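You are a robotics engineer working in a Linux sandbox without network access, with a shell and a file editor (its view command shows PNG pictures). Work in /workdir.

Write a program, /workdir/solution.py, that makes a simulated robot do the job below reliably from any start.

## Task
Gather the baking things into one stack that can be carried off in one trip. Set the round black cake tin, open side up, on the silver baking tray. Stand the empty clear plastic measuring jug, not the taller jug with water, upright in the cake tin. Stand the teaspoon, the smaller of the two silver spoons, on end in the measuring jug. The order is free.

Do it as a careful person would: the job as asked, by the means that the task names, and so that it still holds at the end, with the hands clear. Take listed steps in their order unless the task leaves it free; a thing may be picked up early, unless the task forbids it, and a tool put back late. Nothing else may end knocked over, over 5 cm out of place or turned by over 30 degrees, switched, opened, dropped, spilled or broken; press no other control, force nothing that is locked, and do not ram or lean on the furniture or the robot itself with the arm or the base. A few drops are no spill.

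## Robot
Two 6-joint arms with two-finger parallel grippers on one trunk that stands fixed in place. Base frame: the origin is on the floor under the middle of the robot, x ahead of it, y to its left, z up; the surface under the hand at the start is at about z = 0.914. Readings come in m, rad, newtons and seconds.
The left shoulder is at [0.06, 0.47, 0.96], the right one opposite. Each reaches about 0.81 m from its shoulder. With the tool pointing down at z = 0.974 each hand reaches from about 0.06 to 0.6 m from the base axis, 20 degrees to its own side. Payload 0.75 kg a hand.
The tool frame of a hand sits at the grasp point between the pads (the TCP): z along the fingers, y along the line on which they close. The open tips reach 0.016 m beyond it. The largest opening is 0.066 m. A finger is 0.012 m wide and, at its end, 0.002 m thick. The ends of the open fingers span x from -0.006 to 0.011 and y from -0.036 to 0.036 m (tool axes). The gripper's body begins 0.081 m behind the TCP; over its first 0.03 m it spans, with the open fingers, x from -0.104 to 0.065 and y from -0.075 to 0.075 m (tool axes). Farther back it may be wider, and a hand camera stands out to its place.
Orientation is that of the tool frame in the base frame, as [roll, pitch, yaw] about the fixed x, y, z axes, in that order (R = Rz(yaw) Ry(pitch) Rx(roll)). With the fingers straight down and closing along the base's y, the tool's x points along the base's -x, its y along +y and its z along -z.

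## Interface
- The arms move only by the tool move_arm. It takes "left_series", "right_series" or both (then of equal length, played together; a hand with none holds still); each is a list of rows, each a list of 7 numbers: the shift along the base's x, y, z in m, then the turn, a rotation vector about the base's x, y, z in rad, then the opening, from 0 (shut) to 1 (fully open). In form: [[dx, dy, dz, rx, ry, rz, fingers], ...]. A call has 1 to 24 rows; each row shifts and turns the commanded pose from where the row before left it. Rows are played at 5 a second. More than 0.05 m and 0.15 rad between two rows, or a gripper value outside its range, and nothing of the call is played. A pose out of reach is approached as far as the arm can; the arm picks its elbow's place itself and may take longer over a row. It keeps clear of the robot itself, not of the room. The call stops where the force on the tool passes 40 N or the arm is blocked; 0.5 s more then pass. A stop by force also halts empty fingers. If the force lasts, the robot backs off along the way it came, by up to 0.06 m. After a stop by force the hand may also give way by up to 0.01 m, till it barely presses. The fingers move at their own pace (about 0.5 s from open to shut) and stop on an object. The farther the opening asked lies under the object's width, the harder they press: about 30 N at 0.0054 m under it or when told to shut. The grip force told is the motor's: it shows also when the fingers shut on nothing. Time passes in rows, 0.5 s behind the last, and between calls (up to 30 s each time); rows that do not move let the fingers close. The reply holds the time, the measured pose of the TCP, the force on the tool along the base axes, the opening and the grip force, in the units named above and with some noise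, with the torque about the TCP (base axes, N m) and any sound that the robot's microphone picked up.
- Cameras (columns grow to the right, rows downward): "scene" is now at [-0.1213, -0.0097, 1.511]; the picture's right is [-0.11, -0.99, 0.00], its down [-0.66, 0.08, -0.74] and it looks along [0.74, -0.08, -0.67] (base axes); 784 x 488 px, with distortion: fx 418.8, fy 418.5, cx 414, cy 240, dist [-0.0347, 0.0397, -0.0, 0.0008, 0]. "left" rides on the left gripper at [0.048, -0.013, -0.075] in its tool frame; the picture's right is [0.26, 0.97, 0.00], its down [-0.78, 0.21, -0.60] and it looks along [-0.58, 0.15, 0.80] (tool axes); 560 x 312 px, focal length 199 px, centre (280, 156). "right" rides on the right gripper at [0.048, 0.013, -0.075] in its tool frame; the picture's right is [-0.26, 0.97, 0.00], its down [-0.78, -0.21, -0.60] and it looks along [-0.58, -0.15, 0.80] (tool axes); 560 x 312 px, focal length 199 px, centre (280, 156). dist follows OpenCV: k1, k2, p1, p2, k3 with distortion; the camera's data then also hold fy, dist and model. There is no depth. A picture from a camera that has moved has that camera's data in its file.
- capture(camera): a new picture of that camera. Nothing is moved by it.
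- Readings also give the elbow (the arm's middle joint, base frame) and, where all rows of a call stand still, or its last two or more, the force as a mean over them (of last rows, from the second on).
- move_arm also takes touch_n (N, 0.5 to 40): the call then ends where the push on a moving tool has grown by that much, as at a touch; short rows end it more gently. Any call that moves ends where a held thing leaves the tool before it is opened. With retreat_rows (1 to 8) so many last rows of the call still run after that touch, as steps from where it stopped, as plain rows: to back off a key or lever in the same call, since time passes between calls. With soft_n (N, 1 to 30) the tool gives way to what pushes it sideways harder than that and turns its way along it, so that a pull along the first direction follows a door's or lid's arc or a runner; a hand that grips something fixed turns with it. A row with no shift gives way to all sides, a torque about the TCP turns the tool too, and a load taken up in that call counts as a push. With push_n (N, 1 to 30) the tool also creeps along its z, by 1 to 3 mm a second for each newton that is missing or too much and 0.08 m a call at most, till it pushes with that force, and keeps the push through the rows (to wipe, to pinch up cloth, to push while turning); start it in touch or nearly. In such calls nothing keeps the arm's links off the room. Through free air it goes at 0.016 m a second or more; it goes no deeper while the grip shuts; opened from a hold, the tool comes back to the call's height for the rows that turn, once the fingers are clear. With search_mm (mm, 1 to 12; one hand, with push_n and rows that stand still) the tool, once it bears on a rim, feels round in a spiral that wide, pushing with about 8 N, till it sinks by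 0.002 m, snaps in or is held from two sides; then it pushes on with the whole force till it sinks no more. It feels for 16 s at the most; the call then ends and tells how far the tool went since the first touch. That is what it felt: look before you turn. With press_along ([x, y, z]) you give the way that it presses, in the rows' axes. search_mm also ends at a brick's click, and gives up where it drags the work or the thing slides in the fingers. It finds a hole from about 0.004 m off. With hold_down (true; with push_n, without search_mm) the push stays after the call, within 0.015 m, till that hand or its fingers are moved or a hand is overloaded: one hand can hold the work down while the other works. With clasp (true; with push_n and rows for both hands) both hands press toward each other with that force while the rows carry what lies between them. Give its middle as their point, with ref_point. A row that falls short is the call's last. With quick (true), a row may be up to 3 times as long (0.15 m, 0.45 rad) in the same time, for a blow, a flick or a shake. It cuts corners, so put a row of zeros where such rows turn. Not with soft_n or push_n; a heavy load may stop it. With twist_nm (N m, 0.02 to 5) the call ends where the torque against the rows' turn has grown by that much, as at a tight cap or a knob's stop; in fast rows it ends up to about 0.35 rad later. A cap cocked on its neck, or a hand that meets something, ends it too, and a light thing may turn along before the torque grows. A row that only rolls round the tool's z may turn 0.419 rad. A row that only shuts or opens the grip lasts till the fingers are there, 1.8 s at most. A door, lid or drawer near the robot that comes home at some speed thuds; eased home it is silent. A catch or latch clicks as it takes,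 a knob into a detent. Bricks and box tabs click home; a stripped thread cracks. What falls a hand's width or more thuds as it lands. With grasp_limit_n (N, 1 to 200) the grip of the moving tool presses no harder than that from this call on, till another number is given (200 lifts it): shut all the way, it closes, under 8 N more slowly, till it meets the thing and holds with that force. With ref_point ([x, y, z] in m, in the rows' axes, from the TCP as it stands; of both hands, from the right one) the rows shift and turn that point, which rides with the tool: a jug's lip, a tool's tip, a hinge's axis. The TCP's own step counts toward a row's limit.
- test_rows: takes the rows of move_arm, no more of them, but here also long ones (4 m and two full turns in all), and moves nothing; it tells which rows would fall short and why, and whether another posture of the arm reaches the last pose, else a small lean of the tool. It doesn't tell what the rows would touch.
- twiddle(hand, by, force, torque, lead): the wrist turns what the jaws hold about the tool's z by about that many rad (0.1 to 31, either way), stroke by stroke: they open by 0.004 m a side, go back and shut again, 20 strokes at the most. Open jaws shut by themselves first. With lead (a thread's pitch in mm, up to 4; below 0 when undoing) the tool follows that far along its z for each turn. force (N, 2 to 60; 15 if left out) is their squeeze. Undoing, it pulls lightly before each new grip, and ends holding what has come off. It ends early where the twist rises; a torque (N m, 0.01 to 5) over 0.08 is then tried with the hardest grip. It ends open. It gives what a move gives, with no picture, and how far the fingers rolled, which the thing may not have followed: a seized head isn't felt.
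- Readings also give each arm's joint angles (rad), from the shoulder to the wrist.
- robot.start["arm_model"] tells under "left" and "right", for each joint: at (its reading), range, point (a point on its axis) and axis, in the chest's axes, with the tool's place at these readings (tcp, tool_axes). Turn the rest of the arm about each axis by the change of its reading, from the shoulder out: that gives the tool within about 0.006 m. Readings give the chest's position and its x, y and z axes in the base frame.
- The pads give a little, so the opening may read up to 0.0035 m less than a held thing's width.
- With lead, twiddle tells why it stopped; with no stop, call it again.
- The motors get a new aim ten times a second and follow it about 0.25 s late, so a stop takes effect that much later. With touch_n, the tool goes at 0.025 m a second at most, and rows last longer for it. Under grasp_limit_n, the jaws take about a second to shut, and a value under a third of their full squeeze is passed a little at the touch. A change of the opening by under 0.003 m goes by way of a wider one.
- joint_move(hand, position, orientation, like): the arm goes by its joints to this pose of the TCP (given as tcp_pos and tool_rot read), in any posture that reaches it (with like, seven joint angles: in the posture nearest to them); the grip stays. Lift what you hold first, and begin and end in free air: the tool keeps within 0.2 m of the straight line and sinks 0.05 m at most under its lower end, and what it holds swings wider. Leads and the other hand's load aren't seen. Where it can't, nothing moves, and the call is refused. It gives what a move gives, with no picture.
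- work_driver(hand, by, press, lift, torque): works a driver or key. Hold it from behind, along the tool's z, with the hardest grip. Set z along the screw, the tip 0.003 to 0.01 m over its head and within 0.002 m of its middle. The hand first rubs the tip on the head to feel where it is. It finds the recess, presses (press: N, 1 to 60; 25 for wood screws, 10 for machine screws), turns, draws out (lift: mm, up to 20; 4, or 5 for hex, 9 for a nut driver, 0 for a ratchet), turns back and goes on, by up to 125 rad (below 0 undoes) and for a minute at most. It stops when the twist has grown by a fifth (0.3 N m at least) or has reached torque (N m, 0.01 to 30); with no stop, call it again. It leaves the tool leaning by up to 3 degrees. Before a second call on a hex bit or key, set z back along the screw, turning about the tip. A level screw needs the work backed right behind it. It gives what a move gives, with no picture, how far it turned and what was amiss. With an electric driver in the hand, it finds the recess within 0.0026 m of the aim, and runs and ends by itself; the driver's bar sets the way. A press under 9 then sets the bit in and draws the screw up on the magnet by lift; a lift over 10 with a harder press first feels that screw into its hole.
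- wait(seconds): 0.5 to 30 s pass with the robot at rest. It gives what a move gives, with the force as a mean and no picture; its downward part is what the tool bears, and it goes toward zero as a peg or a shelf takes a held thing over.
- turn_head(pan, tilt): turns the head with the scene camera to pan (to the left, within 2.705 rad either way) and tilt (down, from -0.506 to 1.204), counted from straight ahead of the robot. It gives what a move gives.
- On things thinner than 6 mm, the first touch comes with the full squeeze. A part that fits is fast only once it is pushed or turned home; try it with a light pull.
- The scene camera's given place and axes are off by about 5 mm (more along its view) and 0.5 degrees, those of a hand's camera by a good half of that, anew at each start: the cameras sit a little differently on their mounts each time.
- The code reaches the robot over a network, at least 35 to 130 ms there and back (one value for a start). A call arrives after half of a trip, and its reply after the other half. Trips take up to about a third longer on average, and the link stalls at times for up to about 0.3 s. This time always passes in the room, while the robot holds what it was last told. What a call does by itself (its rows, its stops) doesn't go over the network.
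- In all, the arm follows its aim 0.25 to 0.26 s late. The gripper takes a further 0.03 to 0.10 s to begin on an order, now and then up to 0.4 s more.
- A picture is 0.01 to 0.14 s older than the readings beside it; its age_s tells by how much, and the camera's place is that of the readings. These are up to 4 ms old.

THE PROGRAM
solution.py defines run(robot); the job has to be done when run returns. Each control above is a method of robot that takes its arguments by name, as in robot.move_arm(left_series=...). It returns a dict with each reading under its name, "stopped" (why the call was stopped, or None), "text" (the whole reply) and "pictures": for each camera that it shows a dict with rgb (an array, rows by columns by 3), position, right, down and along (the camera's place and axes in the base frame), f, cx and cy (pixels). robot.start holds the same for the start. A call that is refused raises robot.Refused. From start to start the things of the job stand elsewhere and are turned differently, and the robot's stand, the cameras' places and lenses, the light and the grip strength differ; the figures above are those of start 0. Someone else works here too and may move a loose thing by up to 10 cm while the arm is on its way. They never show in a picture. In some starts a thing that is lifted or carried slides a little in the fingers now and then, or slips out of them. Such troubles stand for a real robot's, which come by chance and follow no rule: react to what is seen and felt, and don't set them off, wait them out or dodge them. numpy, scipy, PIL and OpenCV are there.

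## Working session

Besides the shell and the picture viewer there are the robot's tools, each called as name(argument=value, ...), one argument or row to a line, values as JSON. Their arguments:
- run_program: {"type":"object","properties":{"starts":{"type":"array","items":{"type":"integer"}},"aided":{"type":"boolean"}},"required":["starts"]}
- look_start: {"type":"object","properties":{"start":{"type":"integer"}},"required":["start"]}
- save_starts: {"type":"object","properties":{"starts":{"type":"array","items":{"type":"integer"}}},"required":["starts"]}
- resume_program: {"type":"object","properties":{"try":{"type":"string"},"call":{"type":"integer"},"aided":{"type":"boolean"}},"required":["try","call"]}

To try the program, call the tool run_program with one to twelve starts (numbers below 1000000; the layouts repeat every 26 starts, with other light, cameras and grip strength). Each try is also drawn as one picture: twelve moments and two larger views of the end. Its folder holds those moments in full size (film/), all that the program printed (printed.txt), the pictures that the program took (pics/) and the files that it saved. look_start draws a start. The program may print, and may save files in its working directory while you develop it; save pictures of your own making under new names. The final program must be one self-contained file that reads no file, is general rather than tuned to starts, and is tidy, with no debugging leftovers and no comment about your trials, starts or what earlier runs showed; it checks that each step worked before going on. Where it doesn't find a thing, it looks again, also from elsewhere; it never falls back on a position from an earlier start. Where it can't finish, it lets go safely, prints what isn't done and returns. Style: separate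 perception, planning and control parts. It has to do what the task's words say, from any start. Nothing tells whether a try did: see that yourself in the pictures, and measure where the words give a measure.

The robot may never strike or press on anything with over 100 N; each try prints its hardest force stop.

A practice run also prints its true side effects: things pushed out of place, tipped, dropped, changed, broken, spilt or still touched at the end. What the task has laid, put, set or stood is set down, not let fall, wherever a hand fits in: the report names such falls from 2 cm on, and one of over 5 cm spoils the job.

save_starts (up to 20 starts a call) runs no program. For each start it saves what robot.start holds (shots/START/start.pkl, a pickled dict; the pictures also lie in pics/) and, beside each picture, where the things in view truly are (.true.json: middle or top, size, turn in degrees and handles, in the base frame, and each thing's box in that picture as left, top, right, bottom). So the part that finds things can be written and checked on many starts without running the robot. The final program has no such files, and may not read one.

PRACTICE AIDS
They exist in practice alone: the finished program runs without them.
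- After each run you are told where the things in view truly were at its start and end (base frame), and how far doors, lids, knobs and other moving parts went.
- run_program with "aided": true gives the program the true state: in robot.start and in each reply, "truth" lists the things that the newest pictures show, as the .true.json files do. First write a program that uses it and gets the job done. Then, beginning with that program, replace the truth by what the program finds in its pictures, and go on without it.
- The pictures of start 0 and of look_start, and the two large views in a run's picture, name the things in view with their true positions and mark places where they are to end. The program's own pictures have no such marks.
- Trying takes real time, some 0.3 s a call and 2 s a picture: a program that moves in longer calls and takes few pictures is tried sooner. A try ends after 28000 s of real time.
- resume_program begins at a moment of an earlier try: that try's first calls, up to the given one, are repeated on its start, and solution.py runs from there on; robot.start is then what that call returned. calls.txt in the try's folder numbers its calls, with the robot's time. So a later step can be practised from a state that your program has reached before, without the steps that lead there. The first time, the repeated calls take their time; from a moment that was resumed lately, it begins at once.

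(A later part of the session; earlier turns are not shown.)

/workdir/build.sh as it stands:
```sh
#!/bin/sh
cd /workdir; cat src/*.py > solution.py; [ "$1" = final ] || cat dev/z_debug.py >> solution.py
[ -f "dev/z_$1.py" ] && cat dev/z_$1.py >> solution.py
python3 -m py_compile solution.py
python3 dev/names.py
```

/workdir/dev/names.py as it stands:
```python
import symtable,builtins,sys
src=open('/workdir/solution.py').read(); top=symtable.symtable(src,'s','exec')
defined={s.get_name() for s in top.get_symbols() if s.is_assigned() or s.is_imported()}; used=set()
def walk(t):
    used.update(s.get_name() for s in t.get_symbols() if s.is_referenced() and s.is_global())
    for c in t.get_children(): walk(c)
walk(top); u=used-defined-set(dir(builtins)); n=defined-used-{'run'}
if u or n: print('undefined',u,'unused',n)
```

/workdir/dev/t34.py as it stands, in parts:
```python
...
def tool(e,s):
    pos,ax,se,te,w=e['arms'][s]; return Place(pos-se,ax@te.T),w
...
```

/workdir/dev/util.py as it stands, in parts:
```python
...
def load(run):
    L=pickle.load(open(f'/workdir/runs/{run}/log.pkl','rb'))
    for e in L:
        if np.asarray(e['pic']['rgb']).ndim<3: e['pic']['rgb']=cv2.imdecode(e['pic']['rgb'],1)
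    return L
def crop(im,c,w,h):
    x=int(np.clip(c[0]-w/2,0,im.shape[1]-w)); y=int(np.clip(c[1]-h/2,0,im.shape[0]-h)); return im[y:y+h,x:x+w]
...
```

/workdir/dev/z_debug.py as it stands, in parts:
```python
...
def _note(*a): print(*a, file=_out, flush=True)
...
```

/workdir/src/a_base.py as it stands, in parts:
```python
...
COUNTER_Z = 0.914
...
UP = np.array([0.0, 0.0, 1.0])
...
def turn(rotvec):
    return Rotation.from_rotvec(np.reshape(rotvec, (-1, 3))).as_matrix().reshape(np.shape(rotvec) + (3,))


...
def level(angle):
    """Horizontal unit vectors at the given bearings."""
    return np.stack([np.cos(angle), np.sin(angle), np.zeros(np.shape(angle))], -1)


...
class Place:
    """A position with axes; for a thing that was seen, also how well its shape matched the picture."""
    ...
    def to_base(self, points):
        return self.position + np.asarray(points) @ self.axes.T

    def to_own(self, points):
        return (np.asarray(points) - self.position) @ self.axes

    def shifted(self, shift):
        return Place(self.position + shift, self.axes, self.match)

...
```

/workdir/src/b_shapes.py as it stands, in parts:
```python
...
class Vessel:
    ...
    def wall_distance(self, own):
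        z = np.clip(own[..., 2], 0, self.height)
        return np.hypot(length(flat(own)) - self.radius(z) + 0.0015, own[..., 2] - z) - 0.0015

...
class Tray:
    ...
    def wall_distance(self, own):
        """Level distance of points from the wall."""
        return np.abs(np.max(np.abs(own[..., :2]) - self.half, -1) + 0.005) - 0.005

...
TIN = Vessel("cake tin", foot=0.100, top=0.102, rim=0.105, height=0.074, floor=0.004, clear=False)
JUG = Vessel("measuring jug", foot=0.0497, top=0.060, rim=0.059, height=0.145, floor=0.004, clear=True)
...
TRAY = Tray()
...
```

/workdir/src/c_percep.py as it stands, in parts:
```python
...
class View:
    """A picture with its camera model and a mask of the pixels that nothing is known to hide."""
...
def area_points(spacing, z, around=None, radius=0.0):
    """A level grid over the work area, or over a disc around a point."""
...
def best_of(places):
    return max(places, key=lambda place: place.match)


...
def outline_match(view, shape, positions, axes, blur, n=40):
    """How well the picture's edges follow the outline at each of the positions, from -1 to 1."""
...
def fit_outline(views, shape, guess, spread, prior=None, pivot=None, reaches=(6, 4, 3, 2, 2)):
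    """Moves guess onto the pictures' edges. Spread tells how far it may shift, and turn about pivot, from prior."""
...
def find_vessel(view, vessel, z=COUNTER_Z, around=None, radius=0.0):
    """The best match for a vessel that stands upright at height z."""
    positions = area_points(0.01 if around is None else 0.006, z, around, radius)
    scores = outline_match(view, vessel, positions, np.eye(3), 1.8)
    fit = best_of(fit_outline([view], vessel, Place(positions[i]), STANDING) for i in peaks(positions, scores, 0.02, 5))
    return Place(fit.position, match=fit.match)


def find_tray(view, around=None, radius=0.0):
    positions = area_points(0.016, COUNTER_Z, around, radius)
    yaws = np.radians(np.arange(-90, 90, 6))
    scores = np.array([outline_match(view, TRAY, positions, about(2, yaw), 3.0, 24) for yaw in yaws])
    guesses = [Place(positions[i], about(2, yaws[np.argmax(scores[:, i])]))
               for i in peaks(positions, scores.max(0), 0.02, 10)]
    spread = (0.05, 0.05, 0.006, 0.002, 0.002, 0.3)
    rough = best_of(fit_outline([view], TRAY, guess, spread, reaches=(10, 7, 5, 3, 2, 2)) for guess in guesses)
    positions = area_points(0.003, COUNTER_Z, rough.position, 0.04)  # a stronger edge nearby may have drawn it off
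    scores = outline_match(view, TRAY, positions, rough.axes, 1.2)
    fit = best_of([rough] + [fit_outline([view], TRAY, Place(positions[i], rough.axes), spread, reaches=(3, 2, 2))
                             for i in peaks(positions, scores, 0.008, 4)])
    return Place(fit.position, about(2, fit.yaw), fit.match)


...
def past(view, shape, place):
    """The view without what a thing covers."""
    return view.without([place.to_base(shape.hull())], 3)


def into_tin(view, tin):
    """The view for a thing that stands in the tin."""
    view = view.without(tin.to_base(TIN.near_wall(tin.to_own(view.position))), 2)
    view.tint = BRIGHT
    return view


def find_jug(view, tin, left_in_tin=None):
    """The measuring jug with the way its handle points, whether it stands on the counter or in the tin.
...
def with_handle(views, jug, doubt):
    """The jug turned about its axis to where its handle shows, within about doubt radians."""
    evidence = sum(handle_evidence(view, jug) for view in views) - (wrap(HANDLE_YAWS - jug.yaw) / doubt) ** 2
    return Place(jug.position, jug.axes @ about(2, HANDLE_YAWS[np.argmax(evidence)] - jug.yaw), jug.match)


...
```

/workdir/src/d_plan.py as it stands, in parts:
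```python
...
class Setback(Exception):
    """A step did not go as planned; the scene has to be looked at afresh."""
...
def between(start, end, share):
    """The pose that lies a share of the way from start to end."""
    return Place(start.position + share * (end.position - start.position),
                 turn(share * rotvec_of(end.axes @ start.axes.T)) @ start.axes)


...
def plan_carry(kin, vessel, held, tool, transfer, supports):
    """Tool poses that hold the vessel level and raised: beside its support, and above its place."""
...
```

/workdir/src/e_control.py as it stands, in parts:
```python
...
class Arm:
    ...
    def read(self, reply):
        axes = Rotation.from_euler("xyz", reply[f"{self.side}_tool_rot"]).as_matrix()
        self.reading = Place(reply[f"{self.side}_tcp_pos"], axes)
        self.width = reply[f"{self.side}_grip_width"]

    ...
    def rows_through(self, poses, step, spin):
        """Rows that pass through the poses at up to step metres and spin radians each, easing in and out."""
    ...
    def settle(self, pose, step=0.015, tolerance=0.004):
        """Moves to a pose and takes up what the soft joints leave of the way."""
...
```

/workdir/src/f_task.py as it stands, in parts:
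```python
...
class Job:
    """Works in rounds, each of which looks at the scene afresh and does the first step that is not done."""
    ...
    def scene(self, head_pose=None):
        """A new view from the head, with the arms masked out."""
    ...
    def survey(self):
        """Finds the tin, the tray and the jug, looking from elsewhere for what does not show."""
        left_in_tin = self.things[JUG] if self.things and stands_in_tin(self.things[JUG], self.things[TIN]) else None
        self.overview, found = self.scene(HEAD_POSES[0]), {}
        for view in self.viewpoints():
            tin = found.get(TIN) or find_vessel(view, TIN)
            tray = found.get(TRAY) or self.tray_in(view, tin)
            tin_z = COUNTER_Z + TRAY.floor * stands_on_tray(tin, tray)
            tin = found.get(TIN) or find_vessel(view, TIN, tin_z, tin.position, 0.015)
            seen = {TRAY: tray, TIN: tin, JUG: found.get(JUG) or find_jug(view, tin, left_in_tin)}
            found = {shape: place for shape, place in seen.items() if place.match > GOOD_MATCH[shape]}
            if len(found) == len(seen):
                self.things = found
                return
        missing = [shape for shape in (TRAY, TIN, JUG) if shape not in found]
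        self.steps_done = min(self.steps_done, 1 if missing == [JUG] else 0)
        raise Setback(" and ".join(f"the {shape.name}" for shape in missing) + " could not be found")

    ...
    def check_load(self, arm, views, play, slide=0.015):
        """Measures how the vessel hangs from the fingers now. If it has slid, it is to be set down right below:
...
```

run_program(
  starts=[1013,1014,1015,1016,1017,1018,1019,1020,1021,1022,1023,1024],
  aided=false,
)

```text
start 1013: the program ran to its end; ended at 207 s after 118 calls; force stops 0; side effects: none; picture: runs/043_start1013/film.png
truly, at the start (base frame, m): cake tin middle [0.642, -0.285, 0.951], turned 86.0 degrees; baking tray middle [0.492, -0.007, 0.923], turned 4.0 degrees; measuring jug middle [0.655, 0.305, 0.986], turned -124.0 degrees; teaspoon middle [0.402, 0.315, 0.921], turned -162.0 degrees; measuring jug top [0.663, 0.317, 0.918], turned -124.0 degrees
truly, at the end (base frame, m): cake tin middle [0.431, -0.006, 0.955], turned 85.0 degrees; baking tray middle [0.492, -0.007, 0.923], turned 4.0 degrees; measuring jug middle [0.434, -0.001, 0.994], turned -139.0 degrees; teaspoon middle [0.471, -0.007, 0.993], turned 132.0 degrees; measuring jug top [0.445, 0.009, 0.926], turned -139.0 degrees; dinner plate middle [0.53, 0.645, 0.933], turned -73.0 degrees; dinner plate middle [0.53, 0.645, 0.926], turned -90.0 degrees
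Looking again: the teaspoon is not in the fingers.
Looking again: the teaspoon is not under the fingers.
The stack is complete.

start 1014: the program ran to its end; ended at 164 s after 93 calls; force stops 0; side effects: none; picture: runs/043_start1014/film.png
truly, at the start (base frame, m): cake tin middle [0.423, -0.349, 0.951], turned 146.0 degrees; baking tray middle [0.45, 0.0, 0.923], turned 0.0 degrees; measuring jug middle [0.586, 0.253, 0.986], turned 174.0 degrees; teaspoon middle [0.304, 0.337, 0.921], turned -96.0 degrees; measuring jug top [0.601, 0.252, 0.918], turned 174.0 degrees
truly, at the end (base frame, m): cake tin middle [0.422, 0.002, 0.955], turned 145.0 degrees; baking tray middle [0.45, 0.0, 0.923], turned 0.0 degrees; measuring jug middle [0.432, -0.001, 0.994], turned -132.0 degrees; teaspoon middle [0.459, -0.01, 0.991], turned 125.0 degrees; measuring jug top [0.442, 0.01, 0.926], turned -132.0 degrees; dinner plate middle [0.43, 0.645, 0.933], turned -73.0 degrees; dinner plate middle [0.43, 0.645, 0.926], turned -90.0 degrees
Looking again: the measuring jug is not in the fingers.
The stack is complete.

start 1015: the program ran to its end; ended at 172 s after 98 calls; force stops 0; side effects: none; picture: runs/043_start1015/film.png
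truly, at the start (base frame, m): cake tin middle [0.547, -0.231, 0.951], turned 123.0 degrees; baking tray middle [0.496, 0.077, 0.923], turned -179.0 degrees; measuring jug middle [0.481, 0.349, 0.986], turned -24.0 degrees; teaspoon middle [0.292, 0.365, 0.921], turned 28.0 degrees; measuring jug top [0.468, 0.355, 0.918], turned -24.0 degrees
truly, at the end (base frame, m): cake tin middle [0.456, 0.082, 0.955], turned 118.0 degrees; baking tray middle [0.496, 0.077, 0.923], turned -179.0 degrees; measuring jug middle [0.449, 0.085, 0.994], turned -27.0 degrees; teaspoon middle [0.458, 0.076, 0.992], turned 135.0 degrees; measuring jug top [0.436, 0.092, 0.926], turned -27.0 degrees; dinner plate middle [0.43, 0.745, 0.933], turned -73.0 degrees; dinner plate middle [0.43, 0.745, 0.926], turned -90.0 degrees
Looking again: the cake tin was not gripped.
The stack is complete.

start 1016: the program ran to its end; ended at 133 s after 79 calls; force stops 0; side effects: none; picture: runs/043_start1016/film.png
truly, at the start (base frame, m): cake tin middle [0.413, -0.307, 0.951], turned -86.0 degrees; baking tray middle [0.477, 0.056, 0.923], turned 5.0 degrees; measuring jug middle [0.556, 0.367, 0.986], turned -75.0 degrees; teaspoon middle [0.377, 0.424, 0.921], turned 143.0 degrees; measuring jug top [0.552, 0.381, 0.918], turned -75.0 degrees
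truly, at the end (base frame, m): cake tin middle [0.448, 0.058, 0.955], turned -102.0 degrees; baking tray middle [0.477, 0.056, 0.923], turned 5.0 degrees; measuring jug middle [0.451, 0.068, 0.994], turned -94.0 degrees; teaspoon middle [0.448, 0.08, 0.975], turned 17.0 degrees; measuring jug top [0.452, 0.082, 0.926], turned -94.0 degrees; dinner plate middle [0.43, 0.745, 0.933], turned -73.0 degrees; dinner plate middle [0.43, 0.745, 0.926], turned -90.0 degrees
Looking again: the teaspoon is not in the fingers.
The stack is complete.

start 1017: the program ran to its end; ended at 141 s after 83 calls; force stops 0; side effects: none; picture: runs/043_start1017/film.png
truly, at the start (base frame, m): cake tin middle [0.5, -0.34, 0.951], turned 12.0 degrees; baking tray middle [0.5, 0.05, 0.923], turned 0.0 degrees; measuring jug middle [0.628, 0.311, 0.986], turned -132.0 degrees; teaspoon middle [0.462, 0.371, 0.921], turned 121.0 degrees; measuring jug top [0.638, 0.322, 0.918], turned -132.0 degrees
truly, at the end (base frame, m): cake tin middle [0.453, 0.054, 0.955], turned 12.0 degrees; baking tray middle [0.5, 0.05, 0.923], turned 0.0 degrees; measuring jug middle [0.453, 0.059, 0.994], turned -135.0 degrees; teaspoon middle [0.485, 0.044, 0.993], turned 148.0 degrees; dinner plate middle [0.48, 0.695, 0.933], turned -73.0 degrees; dinner plate middle [0.48, 0.695, 0.926], turned -90.0 degrees
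The stack is complete.

start 1018: the program ran to its end; ended at 225 s after 122 calls; force stops 0; side effects: none; picture: runs/043_start1018/film.png
truly, at the start (base frame, m): cake tin middle [0.437, -0.299, 0.951], turned -148.0 degrees; baking tray middle [0.479, 0.065, 0.923], turned 177.0 degrees; measuring jug middle [0.652, 0.338, 0.986], turned 18.0 degrees; teaspoon middle [0.366, 0.328, 0.921], turned -44.0 degrees; measuring jug top [0.638, 0.333, 0.918], turned 18.0 degrees
truly, at the end (base frame, m): cake tin middle [0.447, 0.069, 0.955], turned -167.0 degrees; baking tray middle [0.479, 0.065, 0.923], turned 177.0 degrees; measuring jug middle [0.442, 0.066, 0.994], turned 25.0 degrees; teaspoon middle [0.444, 0.043, 0.99], turned 145.0 degrees; dinner plate middle [0.43, 0.695, 0.933], turned -73.0 degrees; dinner plate middle [0.43, 0.695, 0.926], turned -90.0 degrees
Looking again: the cake tin has been moved.
Looking again: the teaspoon is not in the fingers.
The stack is complete.

start 1019: the program ran to its end; ended at 147 s after 88 calls; force stops 0; side effects: none; picture: runs/043_start1019/film.png
truly, at the start (base frame, m): cake tin middle [0.548, -0.268, 0.951], turned 118.0 degrees; baking tray middle [0.515, 0.06, 0.923], turned -176.0 degrees; measuring jug middle [0.593, 0.427, 0.986], turned -12.0 degrees; teaspoon middle [0.33, 0.366, 0.921], turned 108.0 degrees; measuring jug top [0.579, 0.43, 0.918], turned -12.0 degrees
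truly, at the end (base frame, m): cake tin middle [0.455, 0.057, 0.955], turned 108.0 degrees; baking tray middle [0.515, 0.06, 0.923], turned -175.0 degrees; measuring jug middle [0.439, 0.063, 0.994], turned -9.0 degrees; teaspoon middle [0.434, 0.039, 0.991], turned 166.0 degrees; dinner plate middle [0.48, 0.695, 0.933], turned -73.0 degrees; dinner plate middle [0.48, 0.695, 0.926], turned -90.0 degrees
The stack is complete.

start 1020: the program ran to its end; ended at 154 s after 88 calls; force stops 0; side effects: none; picture: runs/043_start1020/film.png
truly, at the start (base frame, m): cake tin middle [0.533, -0.281, 0.951], turned 159.0 degrees; baking tray middle [0.5, 0.05, 0.923], turned 0.0 degrees; measuring jug middle [0.602, 0.267, 0.986], turned -179.0 degrees; teaspoon middle [0.338, 0.225, 0.921], turned -3.0 degrees; measuring jug top [0.617, 0.267, 0.918], turned -179.0 degrees
truly, at the end (base frame, m): cake tin middle [0.452, 0.053, 0.955], turned 149.0 degrees; baking tray middle [0.5, 0.05, 0.923], turned 0.0 degrees; measuring jug middle [0.464, 0.055, 0.994], turned -177.0 degrees; teaspoon middle [0.499, 0.035, 0.992], turned 132.0 degrees; dinner plate middle [0.48, 0.695, 0.933], turned -73.0 degrees; dinner plate middle [0.48, 0.695, 0.926], turned -90.0 degrees
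Looking again: the cake tin has been moved.
The stack is complete.

start 1021: the program ran to its end; ended at 144 s after 83 calls; force stops 0; side effects: none; picture: runs/043_start1021/film.png
truly, at the start (base frame, m): cake tin middle [0.485, -0.319, 0.951], turned 15.0 degrees; baking tray middle [0.504, 0.018, 0.923], turned -3.0 degrees; measuring jug middle [0.604, 0.311, 0.986], turned -77.0 degrees; teaspoon middle [0.328, 0.325, 0.921], turned 178.0 degrees; measuring jug top [0.601, 0.325, 0.918], turned -77.0 degrees
truly, at the end (base frame, m): cake tin middle [0.455, 0.022, 0.955], turned 17.0 degrees; baking tray middle [0.504, 0.018, 0.923], turned -3.0 degrees; measuring jug middle [0.459, 0.032, 0.994], turned -96.0 degrees; teaspoon middle [0.479, 0.028, 0.991], turned 139.0 degrees; measuring jug top [0.46, 0.046, 0.926], turned -96.0 degrees; dinner plate middle [0.43, 0.695, 0.933], turned -73.0 degrees; dinner plate middle [0.43, 0.695, 0.926], turned -90.0 degrees
The stack is complete.

start 1022: the program ran to its end; ended at 147 s after 88 calls; force stops 1, the hardest at 40 N; side effects: none; picture: runs/043_start1022/film.png
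truly, at the start (base frame, m): cake tin middle [0.56, -0.288, 0.951], turned -17.0 degrees; baking tray middle [0.55, 0.05, 0.923], turned 0.0 degrees; measuring jug middle [0.626, 0.387, 0.986], turned -155.0 degrees; teaspoon middle [0.395, 0.311, 0.921], turned -63.0 degrees; measuring jug top [0.639, 0.393, 0.918], turned -155.0 degrees
truly, at the end (base frame, m): cake tin middle [0.492, 0.05, 0.955], turned -25.0 degrees; baking tray middle [0.55, 0.05, 0.923], turned 0.0 degrees; measuring jug middle [0.501, 0.055, 0.994], turned -128.0 degrees; teaspoon middle [0.533, 0.054, 0.991], turned 132.0 degrees; measuring jug top [0.51, 0.067, 0.926], turned -128.0 degrees; dinner plate middle [0.53, 0.695, 0.933], turned -73.0 degrees; dinner plate middle [0.53, 0.695, 0.926], turned -90.0 degrees
The stack is complete.

start 1023: the program ran to its end; ended at 144 s after 79 calls; force stops 0; side effects: none; picture: runs/043_start1023/film.png
truly, at the start (base frame, m): cake tin middle [0.507, -0.325, 0.951], turned -72.0 degrees; baking tray middle [0.5, 0.05, 0.923], turned 0.0 degrees; measuring jug middle [0.544, 0.345, 0.986], turned -143.0 degrees; teaspoon middle [0.36, 0.363, 0.921], turned 57.0 degrees; measuring jug top [0.556, 0.354, 0.918], turned -143.0 degrees
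truly, at the end (base frame, m): cake tin middle [0.451, 0.053, 0.955], turned -74.0 degrees; baking tray middle [0.5, 0.05, 0.923], turned 0.0 degrees; measuring jug middle [0.46, 0.059, 0.994], turned -152.0 degrees; teaspoon middle [0.492, 0.045, 0.992], turned 142.0 degrees; measuring jug top [0.473, 0.066, 0.926], turned -152.0 degrees; dinner plate middle [0.48, 0.695, 0.933], turned -73.0 degrees; dinner plate middle [0.48, 0.695, 0.926], turned -90.0 degrees
The stack is complete.

start 1024: the program ran to its end; ended at 139 s after 79 calls; force stops 0; side effects: none; picture: runs/043_start1024/film.png
truly, at the start (base frame, m): cake tin middle [0.346, -0.209, 0.951], turned -151.0 degrees; baking tray middle [0.41, 0.097, 0.923], turned 1.0 degrees; measuring jug middle [0.528, 0.331, 0.986], turned 180.0 degrees; teaspoon middle [0.348, 0.384, 0.921], turned -160.0 degrees; measuring jug top [0.543, 0.331, 0.918], turned 180.0 degrees
truly, at the end (base frame, m): cake tin middle [0.394, 0.101, 0.955], turned -161.0 degrees; baking tray middle [0.41, 0.097, 0.923], turned 1.0 degrees; measuring jug middle [0.403, 0.102, 0.994], turned -170.0 degrees; teaspoon middle [0.441, 0.087, 0.992], turned 152.0 degrees; dinner plate middle [0.43, 0.745, 0.933], turned -73.0 degrees; dinner plate middle [0.43, 0.745, 0.926], turned -90.0 degrees
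The stack is complete.
```

```bash
cd /workdir && tail -12 runs/043_start1016/calls.txt | paste -sd';'; cat > solution.py <<'E'
def run(robot):
    s = robot.start
    print(s['stopped'], s['left_tcp_pos'], s['left_grip_width'])
    r = robot.capture(camera='scene')
    print([t for t in r['truth'] if t['name'] == 'teaspoon'])
E
```

```text
68 111.9 s move_arm;69 113.5 s move_arm;70 115.6 s move_arm;71 117.2 s move_arm;72 121.5 s move_arm;73 121.5 s capture;74 121.8 s capture;75 126.1 s move_arm;76 127.0 s move_arm;77 129.0 s move_arm;78 132.6 s move_arm;79 132.7 s capture
```

resume_program(
  try="043_start1016",
  call=75,
  aided=true,
)

```text
start 1016: the program ran to its end; ended at 126 s after 1 calls; force stops 0; side effects: none; picture: runs/044_start1016/film.png
truly, at the start (base frame, m): cake tin middle [0.413, -0.307, 0.951], turned -86.0 degrees; baking tray middle [0.477, 0.056, 0.923], turned 5.0 degrees; measuring jug middle [0.556, 0.367, 0.986], turned -75.0 degrees; teaspoon middle [0.377, 0.424, 0.921], turned 143.0 degrees; measuring jug top [0.552, 0.381, 0.918], turned -75.0 degrees
truly, at the end (base frame, m): cake tin middle [0.448, 0.058, 0.955], turned -102.0 degrees; baking tray middle [0.477, 0.056, 0.923], turned 5.0 degrees; measuring jug middle [0.451, 0.068, 0.994], turned -94.0 degrees; teaspoon middle [0.448, 0.08, 0.975], turned 17.0 degrees; measuring jug top [0.452, 0.082, 0.926], turned -94.0 degrees
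stopped in row 11 (left hand): the held thing left the tool; the commanded pose is now the measured one [0.4662, 0.0877, 1.2221] 0.0001
[{'name': 'teaspoon', 'centre': [0.448, 0.08, 0.975], 'size': [0.14, 0.029, 0.014], 'yaw': 17.0, 'tilt': 139, 'foot_top_z': [0.923, 1.027], 'handles': [[0.434, 0.076, 0.988]]}]
```

```bash
cd /workdir && ./build.sh final; cmp solution.py old/solution_final_b.py
```

```text
(no output)
```

run_program(
  starts=[26011,26012,26013,26014,26015,26016,26017,26018,26019,26020,26021,26022],
  aided=false,
)

```text
start 26011: the program ran to its end; ended at 160 s after 94 calls; force stops 0; side effects: none; picture: runs/045_start26011/film.png
truly, at the start (base frame, m): cake tin middle [0.575, -0.274, 0.951], turned 60.0 degrees; baking tray middle [0.5, 0.05, 0.923], turned 0.0 degrees; measuring jug middle [0.509, 0.365, 0.986], turned -146.0 degrees; teaspoon middle [0.314, 0.281, 0.921], turned -112.0 degrees
truly, at the end (base frame, m): cake tin middle [0.45, 0.052, 0.955], turned 49.0 degrees; baking tray middle [0.5, 0.05, 0.923], turned 0.0 degrees; measuring jug middle [0.461, 0.056, 0.994], turned -157.0 degrees; teaspoon middle [0.489, 0.041, 0.99], turned 150.0 degrees; dinner plate middle [0.48, 0.695, 0.933], turned -73.0 degrees; dinner plate middle [0.48, 0.695, 0.926], turned -90.0 degrees
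Looking again: the cake tin was not gripped.
The stack is complete.

start 26012: the program ran to its end; ended at 139 s after 82 calls; force stops 0; side effects: none; picture: runs/045_start26012/film.png
truly, at the start (base frame, m): cake tin middle [0.511, -0.199, 0.951], turned 167.0 degrees; baking tray middle [0.485, 0.089, 0.923], turned 0.0 degrees; measuring jug middle [0.493, 0.441, 0.986], turned -174.0 degrees; teaspoon middle [0.332, 0.351, 0.921], turned 105.0 degrees; measuring jug top [0.508, 0.443, 0.918], turned -174.0 degrees
truly, at the end (base frame, m): cake tin middle [0.44, 0.089, 0.955], turned 150.0 degrees; baking tray middle [0.485, 0.089, 0.923], turned 0.0 degrees; measuring jug middle [0.449, 0.09, 0.994], turned -161.0 degrees; teaspoon middle [0.471, 0.069, 0.991], turned 127.0 degrees; measuring jug top [0.463, 0.095, 0.926], turned -161.0 degrees; dinner plate middle [0.43, 0.745, 0.933], turned -73.0 degrees; dinner plate middle [0.43, 0.745, 0.926], turned -90.0 degrees
The stack is complete.

start 26013: the program ran to its end; ended at 139 s after 81 calls; force stops 0; side effects: none; picture: runs/045_start26013/film.png
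truly, at the start (base frame, m): cake tin middle [0.51, -0.339, 0.951], turned 115.0 degrees; baking tray middle [0.488, -0.008, 0.923], turned -167.0 degrees; measuring jug middle [0.58, 0.318, 0.986], turned 104.0 degrees; teaspoon middle [0.353, 0.252, 0.921], turned -149.0 degrees; measuring jug top [0.583, 0.304, 0.918], turned 104.0 degrees
truly, at the end (base frame, m): cake tin middle [0.422, -0.02, 0.955], turned 107.0 degrees; baking tray middle [0.488, -0.008, 0.923], turned -167.0 degrees; measuring jug middle [0.414, -0.021, 0.994], turned 42.0 degrees; teaspoon middle [0.421, -0.048, 0.991], turned 133.0 degrees; dinner plate middle [0.43, 0.645, 0.933], turned -73.0 degrees; dinner plate middle [0.43, 0.645, 0.926], turned -90.0 degrees
The stack is complete.

start 26014: the program ran to its end; ended at 220 s after 123 calls; force stops 0; side effects: none; picture: runs/045_start26014/film.png
truly, at the start (base frame, m): cake tin middle [0.453, -0.311, 0.951], turned 36.0 degrees; baking tray middle [0.462, 0.03, 0.923], turned -9.0 degrees; measuring jug middle [0.676, 0.347, 0.986], turned 124.0 degrees; teaspoon middle [0.393, 0.343, 0.921], turned 22.0 degrees; measuring jug top [0.684, 0.335, 0.918], turned 124.0 degrees
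truly, at the end (base frame, m): cake tin middle [0.461, 0.032, 0.955], turned 37.0 degrees; baking tray middle [0.462, 0.03, 0.923], turned -9.0 degrees; measuring jug middle [0.625, 0.2, 0.992], turned 76.0 degrees; teaspoon middle [0.393, 0.343, 0.921], turned 22.0 degrees; dinner plate middle [0.48, 0.695, 0.933], turned -73.0 degrees; dinner plate middle [0.48, 0.695, 0.926], turned -90.0 degrees
Looking again: the measuring jug has been moved.
Looking again: the measuring jug is not in the fingers.
Looking again: the measuring jug could not be found.
Looking again: the measuring jug could not be found.
Looking again: the measuring jug could not be found.
Looking again: the measuring jug could not be found.
Not done: the measuring jug in the cake tin, the teaspoon in the measuring jug.

start 26015: the program ran to its end; ended at 140 s after 82 calls; force stops 0; side effects: none; picture: runs/045_start26015/film.png
truly, at the start (base frame, m): cake tin middle [0.437, -0.297, 0.951], turned 98.0 degrees; baking tray middle [0.427, 0.006, 0.923], turned -178.0 degrees; measuring jug middle [0.639, 0.305, 0.986], turned -164.0 degrees; teaspoon middle [0.333, 0.329, 0.921], turned 30.0 degrees; measuring jug top [0.653, 0.309, 0.918], turned -164.0 degrees
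truly, at the end (base frame, m): cake tin middle [0.421, 0.008, 0.955], turned 89.0 degrees; baking tray middle [0.427, 0.006, 0.923], turned -178.0 degrees; measuring jug middle [0.433, 0.009, 0.994], turned -141.0 degrees; teaspoon middle [0.461, -0.001, 0.991], turned 142.0 degrees; measuring jug top [0.444, 0.019, 0.926], turned -141.0 degrees; dinner plate middle [0.48, 0.645, 0.933], turned -73.0 degrees; dinner plate middle [0.48, 0.645, 0.926], turned -90.0 degrees
The stack is complete.

start 26016: the program ran to its end; ended at 139 s after 81 calls; force stops 0; side effects: none; picture: runs/045_start26016/film.png
truly, at the start (base frame, m): cake tin middle [0.435, -0.271, 0.951], turned 48.0 degrees; baking tray middle [0.5, 0.05, 0.923], turned 0.0 degrees; measuring jug middle [0.525, 0.382, 0.986], turned -106.0 degrees; teaspoon middle [0.331, 0.327, 0.921], turned -58.0 degrees; measuring jug top [0.529, 0.396, 0.918], turned -106.0 degrees
truly, at the end (base frame, m): cake tin middle [0.448, 0.05, 0.955], turned 38.0 degrees; baking tray middle [0.5, 0.05, 0.923], turned 0.0 degrees; measuring jug middle [0.453, 0.058, 0.994], turned -105.0 degrees; teaspoon middle [0.47, 0.053, 0.99], turned 128.0 degrees; measuring jug top [0.457, 0.072, 0.926], turned -105.0 degrees; dinner plate middle [0.48, 0.695, 0.933], turned -73.0 degrees; dinner plate middle [0.48, 0.695, 0.926], turned -90.0 degrees
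The stack is complete.

start 26017: the program ran to its end; ended at 227 s after 118 calls; force stops 0; side effects: none; picture: runs/045_start26017/film.png
truly, at the start (base frame, m): cake tin middle [0.443, -0.305, 0.951], turned 104.0 degrees; baking tray middle [0.5, 0.05, 0.923], turned 0.0 degrees; measuring jug middle [0.601, 0.385, 0.986], turned 34.0 degrees; teaspoon middle [0.358, 0.302, 0.921], turned 128.0 degrees; measuring jug top [0.589, 0.377, 0.918], turned 34.0 degrees
truly, at the end (base frame, m): cake tin middle [0.44, 0.051, 0.955], turned 95.0 degrees; baking tray middle [0.5, 0.05, 0.923], turned 0.0 degrees; measuring jug middle [0.436, 0.052, 0.994], turned 15.0 degrees; teaspoon middle [0.437, 0.032, 0.989], turned 126.0 degrees; dinner plate middle [0.48, 0.695, 0.933], turned -73.0 degrees; dinner plate middle [0.48, 0.695, 0.926], turned -90.0 degrees
Looking again: the teaspoon is not under the fingers.
The stack is complete.

start 26018: the program ran to its end; ended at 146 s after 83 calls; force stops 0; side effects: none; picture: runs/045_start26018/film.png
truly, at the start (base frame, m): cake tin middle [0.542, -0.323, 0.951], turned 105.0 degrees; baking tray middle [0.45, 0.0, 0.923], turned 0.0 degrees; measuring jug middle [0.53, 0.316, 0.986], turned 55.0 degrees; teaspoon middle [0.312, 0.207, 0.921], turned -43.0 degrees; measuring jug top [0.522, 0.304, 0.918], turned 55.0 degrees
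truly, at the end (base frame, m): cake tin middle [0.442, 0.001, 0.955], turned 103.0 degrees; baking tray middle [0.45, 0.0, 0.923], turned 0.0 degrees; measuring jug middle [0.438, -0.002, 0.994], turned 19.0 degrees; teaspoon middle [0.435, -0.028, 0.99], turned 125.0 degrees; dinner plate middle [0.43, 0.645, 0.933], turned -73.0 degrees; dinner plate middle [0.43, 0.645, 0.926], turned -90.0 degrees
The stack is complete.

start 26019: the program ran to its end; ended at 136 s after 81 calls; force stops 0; side effects: none; picture: runs/045_start26019/film.png
truly, at the start (base frame, m): cake tin middle [0.563, -0.308, 0.951], turned 130.0 degrees; baking tray middle [0.5, 0.05, 0.923], turned 0.0 degrees; measuring jug middle [0.529, 0.289, 0.986], turned 180.0 degrees; teaspoon middle [0.316, 0.36, 0.921], turned 79.0 degrees; measuring jug top [0.544, 0.289, 0.918], turned 180.0 degrees
truly, at the end (base frame, m): cake tin middle [0.449, 0.053, 0.955], turned 128.0 degrees; baking tray middle [0.5, 0.05, 0.923], turned 0.0 degrees; measuring jug middle [0.463, 0.061, 0.994], turned -160.0 degrees; teaspoon middle [0.498, 0.059, 0.989], turned 138.0 degrees; measuring jug top [0.477, 0.066, 0.926], turned -160.0 degrees; dinner plate middle [0.48, 0.695, 0.933], turned -73.0 degrees; dinner plate middle [0.48, 0.695, 0.926], turned -90.0 degrees
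The stack is complete.

start 26020: the program ran to its end; ended at 144 s after 85 calls; force stops 0; side effects: none; picture: runs/045_start26020/film.png
truly, at the start (base frame, m): cake tin middle [0.457, -0.341, 0.951], turned 64.0 degrees; baking tray middle [0.449, -0.025, 0.923], turned -173.0 degrees; measuring jug middle [0.617, 0.261, 0.986], turned 130.0 degrees; teaspoon middle [0.341, 0.321, 0.921], turned -4.0 degrees; dinner plate middle [0.43, 0.645, 0.933], turned -73.0 degrees; dinner plate middle [0.43, 0.645, 0.926], turned -90.0 degrees; fork middle [0.62, 0.65, 0.925], turned -87.0 degrees
truly, at the end (base frame, m): cake tin middle [0.398, -0.029, 0.955], turned 53.0 degrees; baking tray middle [0.449, -0.025, 0.923], turned -173.0 degrees; measuring jug middle [0.387, -0.027, 0.994], turned 39.0 degrees; teaspoon middle [0.386, -0.068, 0.993], turned 108.0 degrees; dinner plate middle [0.43, 0.645, 0.933], turned -73.0 degrees; dinner plate middle [0.43, 0.645, 0.926], turned -90.0 degrees
The stack is complete.

start 26021: the program ran to its end; ended at 205 s after 110 calls; force stops 0; side effects: none; picture: runs/045_start26021/film.png
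truly, at the start (base frame, m): cake tin middle [0.505, -0.39, 0.951], turned 176.0 degrees; baking tray middle [0.5, -0.05, 0.923], turned 0.0 degrees; measuring jug middle [0.644, 0.255, 0.986], turned 167.0 degrees; teaspoon middle [0.436, 0.178, 0.921], turned 49.0 degrees; measuring jug top [0.658, 0.252, 0.918], turned 167.0 degrees; dinner plate middle [0.48, 0.595, 0.933], turned -73.0 degrees; dinner plate middle [0.48, 0.595, 0.926], turned -90.0 degrees
truly, at the end (base frame, m): cake tin middle [0.435, -0.043, 0.955], turned 174.0 degrees; baking tray middle [0.5, -0.05, 0.923], turned 0.0 degrees; measuring jug middle [0.436, -0.042, 0.994], turned -161.0 degrees; teaspoon middle [0.464, -0.057, 0.99], turned 146.0 degrees; measuring jug top [0.45, -0.037, 0.926], turned -161.0 degrees; dinner plate middle [0.48, 0.595, 0.933], turned -73.0 degrees; dinner plate middle [0.48, 0.595, 0.926], turned -90.0 degrees
Looking again: the teaspoon is not in the fingers.
The stack is complete.

start 26022: the program ran to its end; ended at 155 s after 86 calls; force stops 0; side effects: none; picture: runs/045_start26022/film.png
truly, at the start (base frame, m): cake tin middle [0.586, -0.373, 0.951], turned -12.0 degrees; baking tray middle [0.534, -0.072, 0.923], turned 176.0 degrees; measuring jug middle [0.698, 0.314, 0.986], turned -136.0 degrees; teaspoon middle [0.422, 0.361, 0.921], turned -168.0 degrees; measuring jug top [0.709, 0.324, 0.918], turned -136.0 degrees
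truly, at the end (base frame, m): cake tin middle [0.465, -0.06, 0.955], turned -7.0 degrees; baking tray middle [0.534, -0.072, 0.923], turned 176.0 degrees; measuring jug middle [0.457, -0.042, 0.994], turned -130.0 degrees; teaspoon middle [0.469, -0.032, 0.977], turned 179.0 degrees; dinner plate middle [0.53, 0.645, 0.933], turned -73.0 degrees; dinner plate middle [0.53, 0.645, 0.926], turned -90.0 degrees
The stack is complete.
```

```bash
cd /workdir && sed -n 36,56p runs/045_start26014/calls.txt | paste -sd';'; tail -14 runs/045_start26022/calls.txt | paste -sd';'; ls runs/045_start26014/pics | grep png | paste -sd' '; python3 - <<'E'
from PIL import Image
import glob
W=Image.new('RGB',(1320,500))
f=[x for x in sorted(glob.glob('/workdir/runs/045_start26014/pics/*scene.png')) if int(x.split('/')[-1][:3])>50][0]
W.paste(Image.open(f).convert('RGB').crop((220,90,484,290)).resize((660,500),Image.LANCZOS),(0,0))
f=sorted(glob.glob('/workdir/runs/045_start26022/pics/*scene.png'))[-1]
W.paste(Image.open(f).convert('RGB').crop((320,90,584,290)).resize((660,500),Image.LANCZOS),(660,0))
W.save('/workdir/dev/v.png')
E
```

```text
36 59.4 s move_arm;37 59.5 s capture;38 61.7 s move_arm;39 62.7 s move_arm;40 63.9 s move_arm;41 64.0 s capture;42 65.7 s move_arm;43 65.8 s capture;44 68.9 s move_arm;45 71.0 s move_arm;46 73.0 s move_arm;47 77.0 s move_arm;48 77.1 s capture;49 80.8 s turn_head;50 80.9 s capture;51 83.1 s turn_head;52 83.2 s capture;53 85.2 s turn_head;54 85.3 s capture;55 88.2 s move_arm;56 88.3 s capture
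73 130.1 s move_arm;74 131.7 s move_arm;75 133.0 s move_arm;76 137.4 s move_arm;77 137.5 s capture;78 137.7 s capture;79 141.8 s move_arm;80 144.1 s move_arm;81 146.7 s move_arm;82 147.7 s move_arm;83 149.5 s move_arm;84 150.6 s move_arm;85 155.2 s move_arm;86 155.3 s capture
000_left.png 000_right.png 000_scene.png 005_scene.png 008_right.png 010_scene.png 013_scene.png 016_scene.png 018_scene.png 020_scene.png 022_scene.png 031_scene.png 034_left.png 036_scene.png 038_scene.png 041_left.png 043_scene.png 047_scene.png 049_scene.png 056_scene.png 058_scene.png 060_scene.png 062_scene.png 064_left.png 068_left.png 072_right.png 076_right.png 079_scene.png 081_scene.png 083_scene.png 085_scene.png 087_left.png 091_left.png 094_right.png 098_right.png 100_scene.png 102_scene.png 104_scene.png 106_scene.png 108_left.png 112_left.png 115_right.png 119_right.png 121_scene.png 123_scene.png 125_scene.png 127_scene.png 129_left.png 132_left.png 136_right.png 139_right.png
```

View /workdir/dev/v.png

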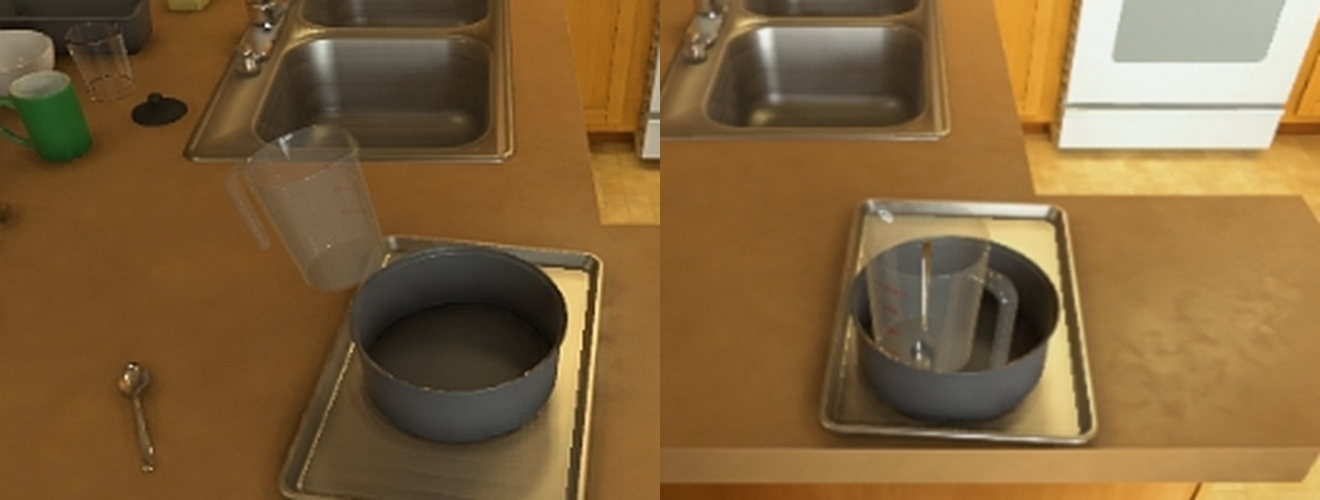

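```bash
cd /workdir && cat > solution.py <<'E'
import numpy as np
from scipy.spatial.transform import Rotation as R
def show(r):
    j = [t for t in r['truth'] if t['name'] == 'measuring jug' and 'centre' in t][0]
    s = [t for t in r['truth'] if t['name'] == 'teaspoon'][0]
    print(r['left_tcp_pos'], r['left_grip_width'], 'jug', j['centre'], j['tilt'], 'spoon', s['centre'], s['yaw'], s['tilt'], s['foot_top_z'][0])
def run(robot):
    s = robot.start
    r = robot.capture(camera='scene'); robot.capture(camera='left'); print(s['left_tool_rot']); show({**s, 'truth': r['truth']})
    o = 0.02 / 0.066
    show(robot.move_arm(left_series=[[0, 0, 0, 0, 0, 0, o]]))
    d = (np.array([0, 0, 0.06]) - 0.02 * R.from_euler('xyz', s['left_tool_rot']).as_matrix()[:, 2]) / 5
    for i in range(6):
        show(robot.move_arm(left_series=[[*d, 0, 0, 0, o]]))
E
```

```text
(no output)
```

resume_program(
  try="045_start26022",
  call=81,
  aided=true,
)

```text
start 26022: the program ran to its end; ended at 153 s after 9 calls; force stops 0; side effects: none; picture: runs/046_start26022/film.png
truly, at the start (base frame, m): cake tin middle [0.586, -0.373, 0.951], turned -12.0 degrees; baking tray middle [0.534, -0.072, 0.923], turned 176.0 degrees; measuring jug middle [0.698, 0.314, 0.986], turned -136.0 degrees; teaspoon middle [0.422, 0.361, 0.921], turned -168.0 degrees; measuring jug top [0.709, 0.324, 0.918], turned -136.0 degrees
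truly, at the end (base frame, m): cake tin middle [0.465, -0.06, 0.955], turned -7.0 degrees; baking tray middle [0.534, -0.072, 0.923], turned 176.0 degrees; measuring jug middle [0.457, -0.041, 0.994], turned -130.0 degrees; teaspoon middle [0.469, -0.035, 0.978], turned 174.0 degrees; measuring jug top [0.466, -0.03, 0.926], turned -130.0 degrees
[-3.114, 0.885, 2.267]
[0.4782, -0.0481, 1.051] 0.0015 jug [0.461, -0.043, 0.994] 0 spoon [0.472, -0.048, 0.997] 150.0 97 0.926
[0.4792, -0.0484, 1.052] 0.0196 jug [0.457, -0.041, 0.994] 0 spoon [0.469, -0.035, 0.978] 174.0 52 0.918
[0.4787, -0.0473, 1.057] 0.0196 jug [0.457, -0.041, 0.994] 0 spoon [0.469, -0.035, 0.978] 174.0 52 0.918
[0.4781, -0.0459, 1.0675] 0.0196 jug [0.457, -0.041, 0.994] 0 spoon [0.469, -0.035, 0.978] 174.0 52 0.918
[0.4774, -0.0441, 1.0771] 0.0196 jug [0.457, -0.041, 0.994] 0 spoon [0.469, -0.035, 0.978] 174.0 52 0.918
[0.4765, -0.0421, 1.0908] 0.0196 jug [0.457, -0.041, 0.994] 0 spoon [0.469, -0.035, 0.978] 174.0 52 0.918
[0.4752, -0.0405, 1.1072] 0.0196 jug [0.457, -0.041, 0.994] 0 spoon [0.469, -0.035, 0.978] 174.0 52 0.918
[0.4733, -0.0378, 1.1202] 0.0196 jug [0.457, -0.041, 0.994] 0 spoon [0.469, -0.035, 0.978] 174.0 52 0.918
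```

```bash
cd /workdir && ./build.sh final; cmp solution.py old/solution_final_b.py
```

```text
(no output)
```

```bash
cd /workdir && cp -r src old/src_045 && python3 - <<'E'
from dev.ed import *
sub('c_percep.py','''def find_tray(view, around=None, radius=0.0):
''','''def find_perched(view, vessel, tray):
    """The best match for a vessel that stands tilted, with one side of its foot on the tray's rim."""
    positions = area_points(0.008, COUNTER_Z + 0.6 * TRAY.height, tray.position, 0.3)
    positions, guesses = positions[TRAY.wall_distance(tray.to_own(positions)) < vessel.foot], []
    for axes in turn(0.6 * TRAY.height / vessel.foot * level(tray.yaw + np.arange(8) * np.pi / 4)):
        guesses.append(Place(positions[np.argmax(outline_match(view, vessel, positions, axes, 1.8))], axes))
    return best_of(fit_outline([view], vessel, guess, (0.05, 0.05, 0.002, 0.05, 0.05, 0.002)) for guess in guesses)


def find_tray(view, around=None, radius=0.0):
''')
E
cat > dev/t37.py <<'E'
from dev.t18 import *
from PIL import Image
import time
def pic(f):
    p=json.load(open(f[:-4]+'.json')); p['rgb']=np.array(Image.open(f).convert('RGB')); return View(p)
for d,ns in (('045_start26014',(31,56,58,60,62,79)),('034_start1005',(31,48,50,52,87,89,91)),('045_start26022',(None,)),('045_start26021',(None,)),('045_start26020',(None,))):
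    tin=None
    for n in ns:
        f=f'runs/{d}/pics/{n:03d}_scene.png' if n else sorted(glob.glob(f'runs/{d}/pics/*scene.png'))[-1]; v=pic(f)
        if not tin: tin=find_vessel(v,TIN,COUNTER_Z+.004); tray=find_tray(past(v,TIN,tin))
        o=past(v,TIN,tin); u=find_vessel(o,JUG); t=time.time(); p=find_perched(o,JUG,tray)
        print(d,n,'upright',u.position.round(3),round(u.match,2),'perched',p.to_base([0,0,.0725]).round(3),p.axes[:,2].round(2),round(p.match,2),round(time.time()-t,1))
E
OMP_NUM_THREADS=1 python3 -m dev.t37; sed -n '/^def find_jug/,/^def find_from_hand/p' src/c_percep.py
```

```text
045_start26014 31 upright [0.685 0.328 0.914] 0.86 perched [ 0.293 -0.03   0.995] [0.16 0.09 0.98] 0.55 1.3
045_start26014 56 upright [0.635 0.181 0.914] 0.49 perched [0.622 0.178 0.996] [0.05 0.2  0.98] 0.8 1.5
045_start26014 58 upright [0.636 0.179 0.914] 0.5 perched [0.622 0.177 0.996] [0.05 0.21 0.98] 0.79 1.5
045_start26014 60 upright [0.633 0.182 0.914] 0.48 perched [0.62  0.18  0.996] [0.05 0.21 0.98] 0.82 1.5
045_start26014 62 upright [0.635 0.18  0.914] 0.48 perched [0.622 0.178 0.996] [0.04 0.22 0.98] 0.78 1.6
045_start26014 79 upright [0.635 0.181 0.914] 0.5 perched [0.622 0.178 0.996] [0.04 0.22 0.98] 0.8 1.6
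034_start1005 31 upright [0.584 0.383 0.914] 0.87 perched [ 0.443 -0.017  0.995] [-0.01  0.21  0.98] 0.41 1.5
034_start1005 48 upright [0.887 0.631 0.914] 0.46 perched [ 0.443 -0.017  0.995] [-0.    0.22  0.98] 0.41 1.4
034_start1005 50 upright [0.894 0.632 0.914] 0.37 perched [0.45  0.114 0.993] [ 0.02 -0.3   0.95] 0.43 1.6
034_start1005 52 upright [ 0.567 -0.005  0.914] 0.28 perched [ 0.44  -0.019  0.996] [0.   0.16 0.99] 0.43 1.5
034_start1005 87 upright [0.887 0.631 0.914] 0.48 perched [ 0.443 -0.017  0.995] [-0.    0.21  0.98] 0.4 1.5
034_start1005 89 upright [0.896 0.632 0.914] 0.38 perched [0.451 0.114 0.993] [ 0.02 -0.3   0.95] 0.46 1.3
034_start1005 91 upright [ 0.567 -0.006  0.914] 0.29 perched [ 0.439 -0.019  0.996] [0.01 0.16 0.99] 0.43 1.2
045_start26022 None upright [0.565 0.579 0.914] 0.28 perched [ 0.491 -0.     0.995] [-0.01 -0.24  0.97] 0.45 1.3
045_start26021 None upright [0.863 0.54  0.914] 0.42 perched [0.441 0.021 0.994] [ 0.16 -0.19  0.97] 0.45 1.8
045_start26020 None upright [0.878 0.594 0.914] 0.48 perched [0.415 0.049 0.995] [ 0.18 -0.13  0.98] 0.5 1.3
def find_jug(view, tin, left_in_tin=None):
    """The measuring jug with the way its handle points, whether it stands on the counter or in the tin.
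    It has to match better on the counter, where more of it shows, and less well where it was left."""
    outside, inside = past(view, TIN, tin), into_tin(view, tin)
    on_counter = find_vessel(outside, JUG)
    in_tin = find_vessel(inside, JUG, tin.position[2] + TIN.floor, tin.position, 0.05)
    on_counter.match -= 0.15
    in_tin.match += 0.08 if left_in_tin else 0.0
    if on_counter.match > in_tin.match:
        return with_handle([outside], on_counter, np.inf)
    if left_in_tin:
        return with_handle([inside], Place(in_tin.position, left_in_tin.axes, in_tin.match), 0.7)
    return with_handle([inside], in_tin, np.inf)


def find_from_hand(view, shape, expected, tcp):
```

```bash
cd /workdir && python3 - <<'E'
from dev.ed import *
between('c_percep.py','def find_jug(','    if left_in_tin:\n','''def find_jug(view, tray, tin, left_in_tin=None):
    """The measuring jug with the way its handle points: on the counter, on the tray's rim or in the tin.
    It has to match better outside the tin, where more of it shows, and less well where it was left."""
    outside, inside = past(view, TIN, tin), into_tin(view, tin)
    on_counter, on_rim = find_vessel(outside, JUG), find_perched(outside, JUG, tray)
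    in_tin = find_vessel(inside, JUG, tin.position[2] + TIN.floor, tin.position, 0.05)
    on_counter.match -= 0.15
    on_rim.match -= 0.22
    in_tin.match += 0.08 if left_in_tin else 0.0
    jug = best_of([on_counter, on_rim, in_tin])
    if jug is not in_tin:
        return with_handle([outside], jug, np.inf)
''')
sub('f_task.py','find_jug(view, tin, left_in_tin)','find_jug(view, tray, tin, left_in_tin)')
E
./build.sh; awk 'length>120' src/*.py
```

```text
undefined set() unused {'sys'}
```

resume_program(
  try="045_start26014",
  call=47,
  aided=true,
)

```text
start 26014: the program ran to its end; ended at 187 s after 59 calls; force stops 0; side effects: none; picture: runs/047_start26014/film.png
truly, at the start (base frame, m): cake tin middle [0.453, -0.311, 0.951], turned 36.0 degrees; baking tray middle [0.462, 0.03, 0.923], turned -9.0 degrees; measuring jug middle [0.676, 0.347, 0.986], turned 124.0 degrees; teaspoon middle [0.393, 0.343, 0.921], turned 22.0 degrees; measuring jug top [0.684, 0.335, 0.918], turned 124.0 degrees
truly, at the end (base frame, m): cake tin middle [0.461, 0.032, 0.955], turned 37.0 degrees; baking tray middle [0.462, 0.03, 0.923], turned -9.0 degrees; measuring jug middle [0.457, 0.027, 0.994], turned 36.0 degrees; teaspoon middle [0.462, -0.005, 0.992], turned 129.0 degrees; measuring jug top [0.446, 0.018, 0.926], turned 36.0 degrees; dinner plate middle [0.48, 0.695, 0.933], turned -73.0 degrees; dinner plate middle [0.48, 0.695, 0.926], turned -90.0 degrees
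The stack is complete.
```

```bash
cd /workdir && cat > dev/z_vdrop.py <<'E'


import os
_rng = np.random.default_rng(int.from_bytes(os.urandom(4), 'little')); _todo = {TIN, JUG}; _carry = Job.carry
def _c(self, arm, support, plan):
    vessel = arm.load.shape
    if vessel not in _todo: return _carry(self, arm, support, plan)
    _todo.discard(vessel)
    arm.settle(arm.tool.shifted(0.045 * UP), tolerance=0.015)
    held = self.check_load(arm, [self.scene()], 0.002)
    rows = arm.rows_through(plan_carry(arm.kin, vessel, held, arm.tool, plan, {support: self.things[support]}), 0.03, 0.12)
    n = int(len(rows) * _rng.uniform(0.4, 1.05)); _note('FORCED DROP', vessel.name, n, len(rows))
    rows = [[*map(float, r), 0.0 if i < n - 1 else 0.3] for i, r in enumerate(rows[:n])]
    arm.read(self.robot.move_arm(**{f"{arm.side}_series": rows[:24]}))
    arm.load = None; arm.opening = 0.02
    raise Setback(f'forced out {n}')
Job.carry = _c
def _stop(self): self.steps_done = 3
Job.stand_spoon = _stop
E
./build.sh vdrop
```

```text
undefined set() unused {'sys'}
```

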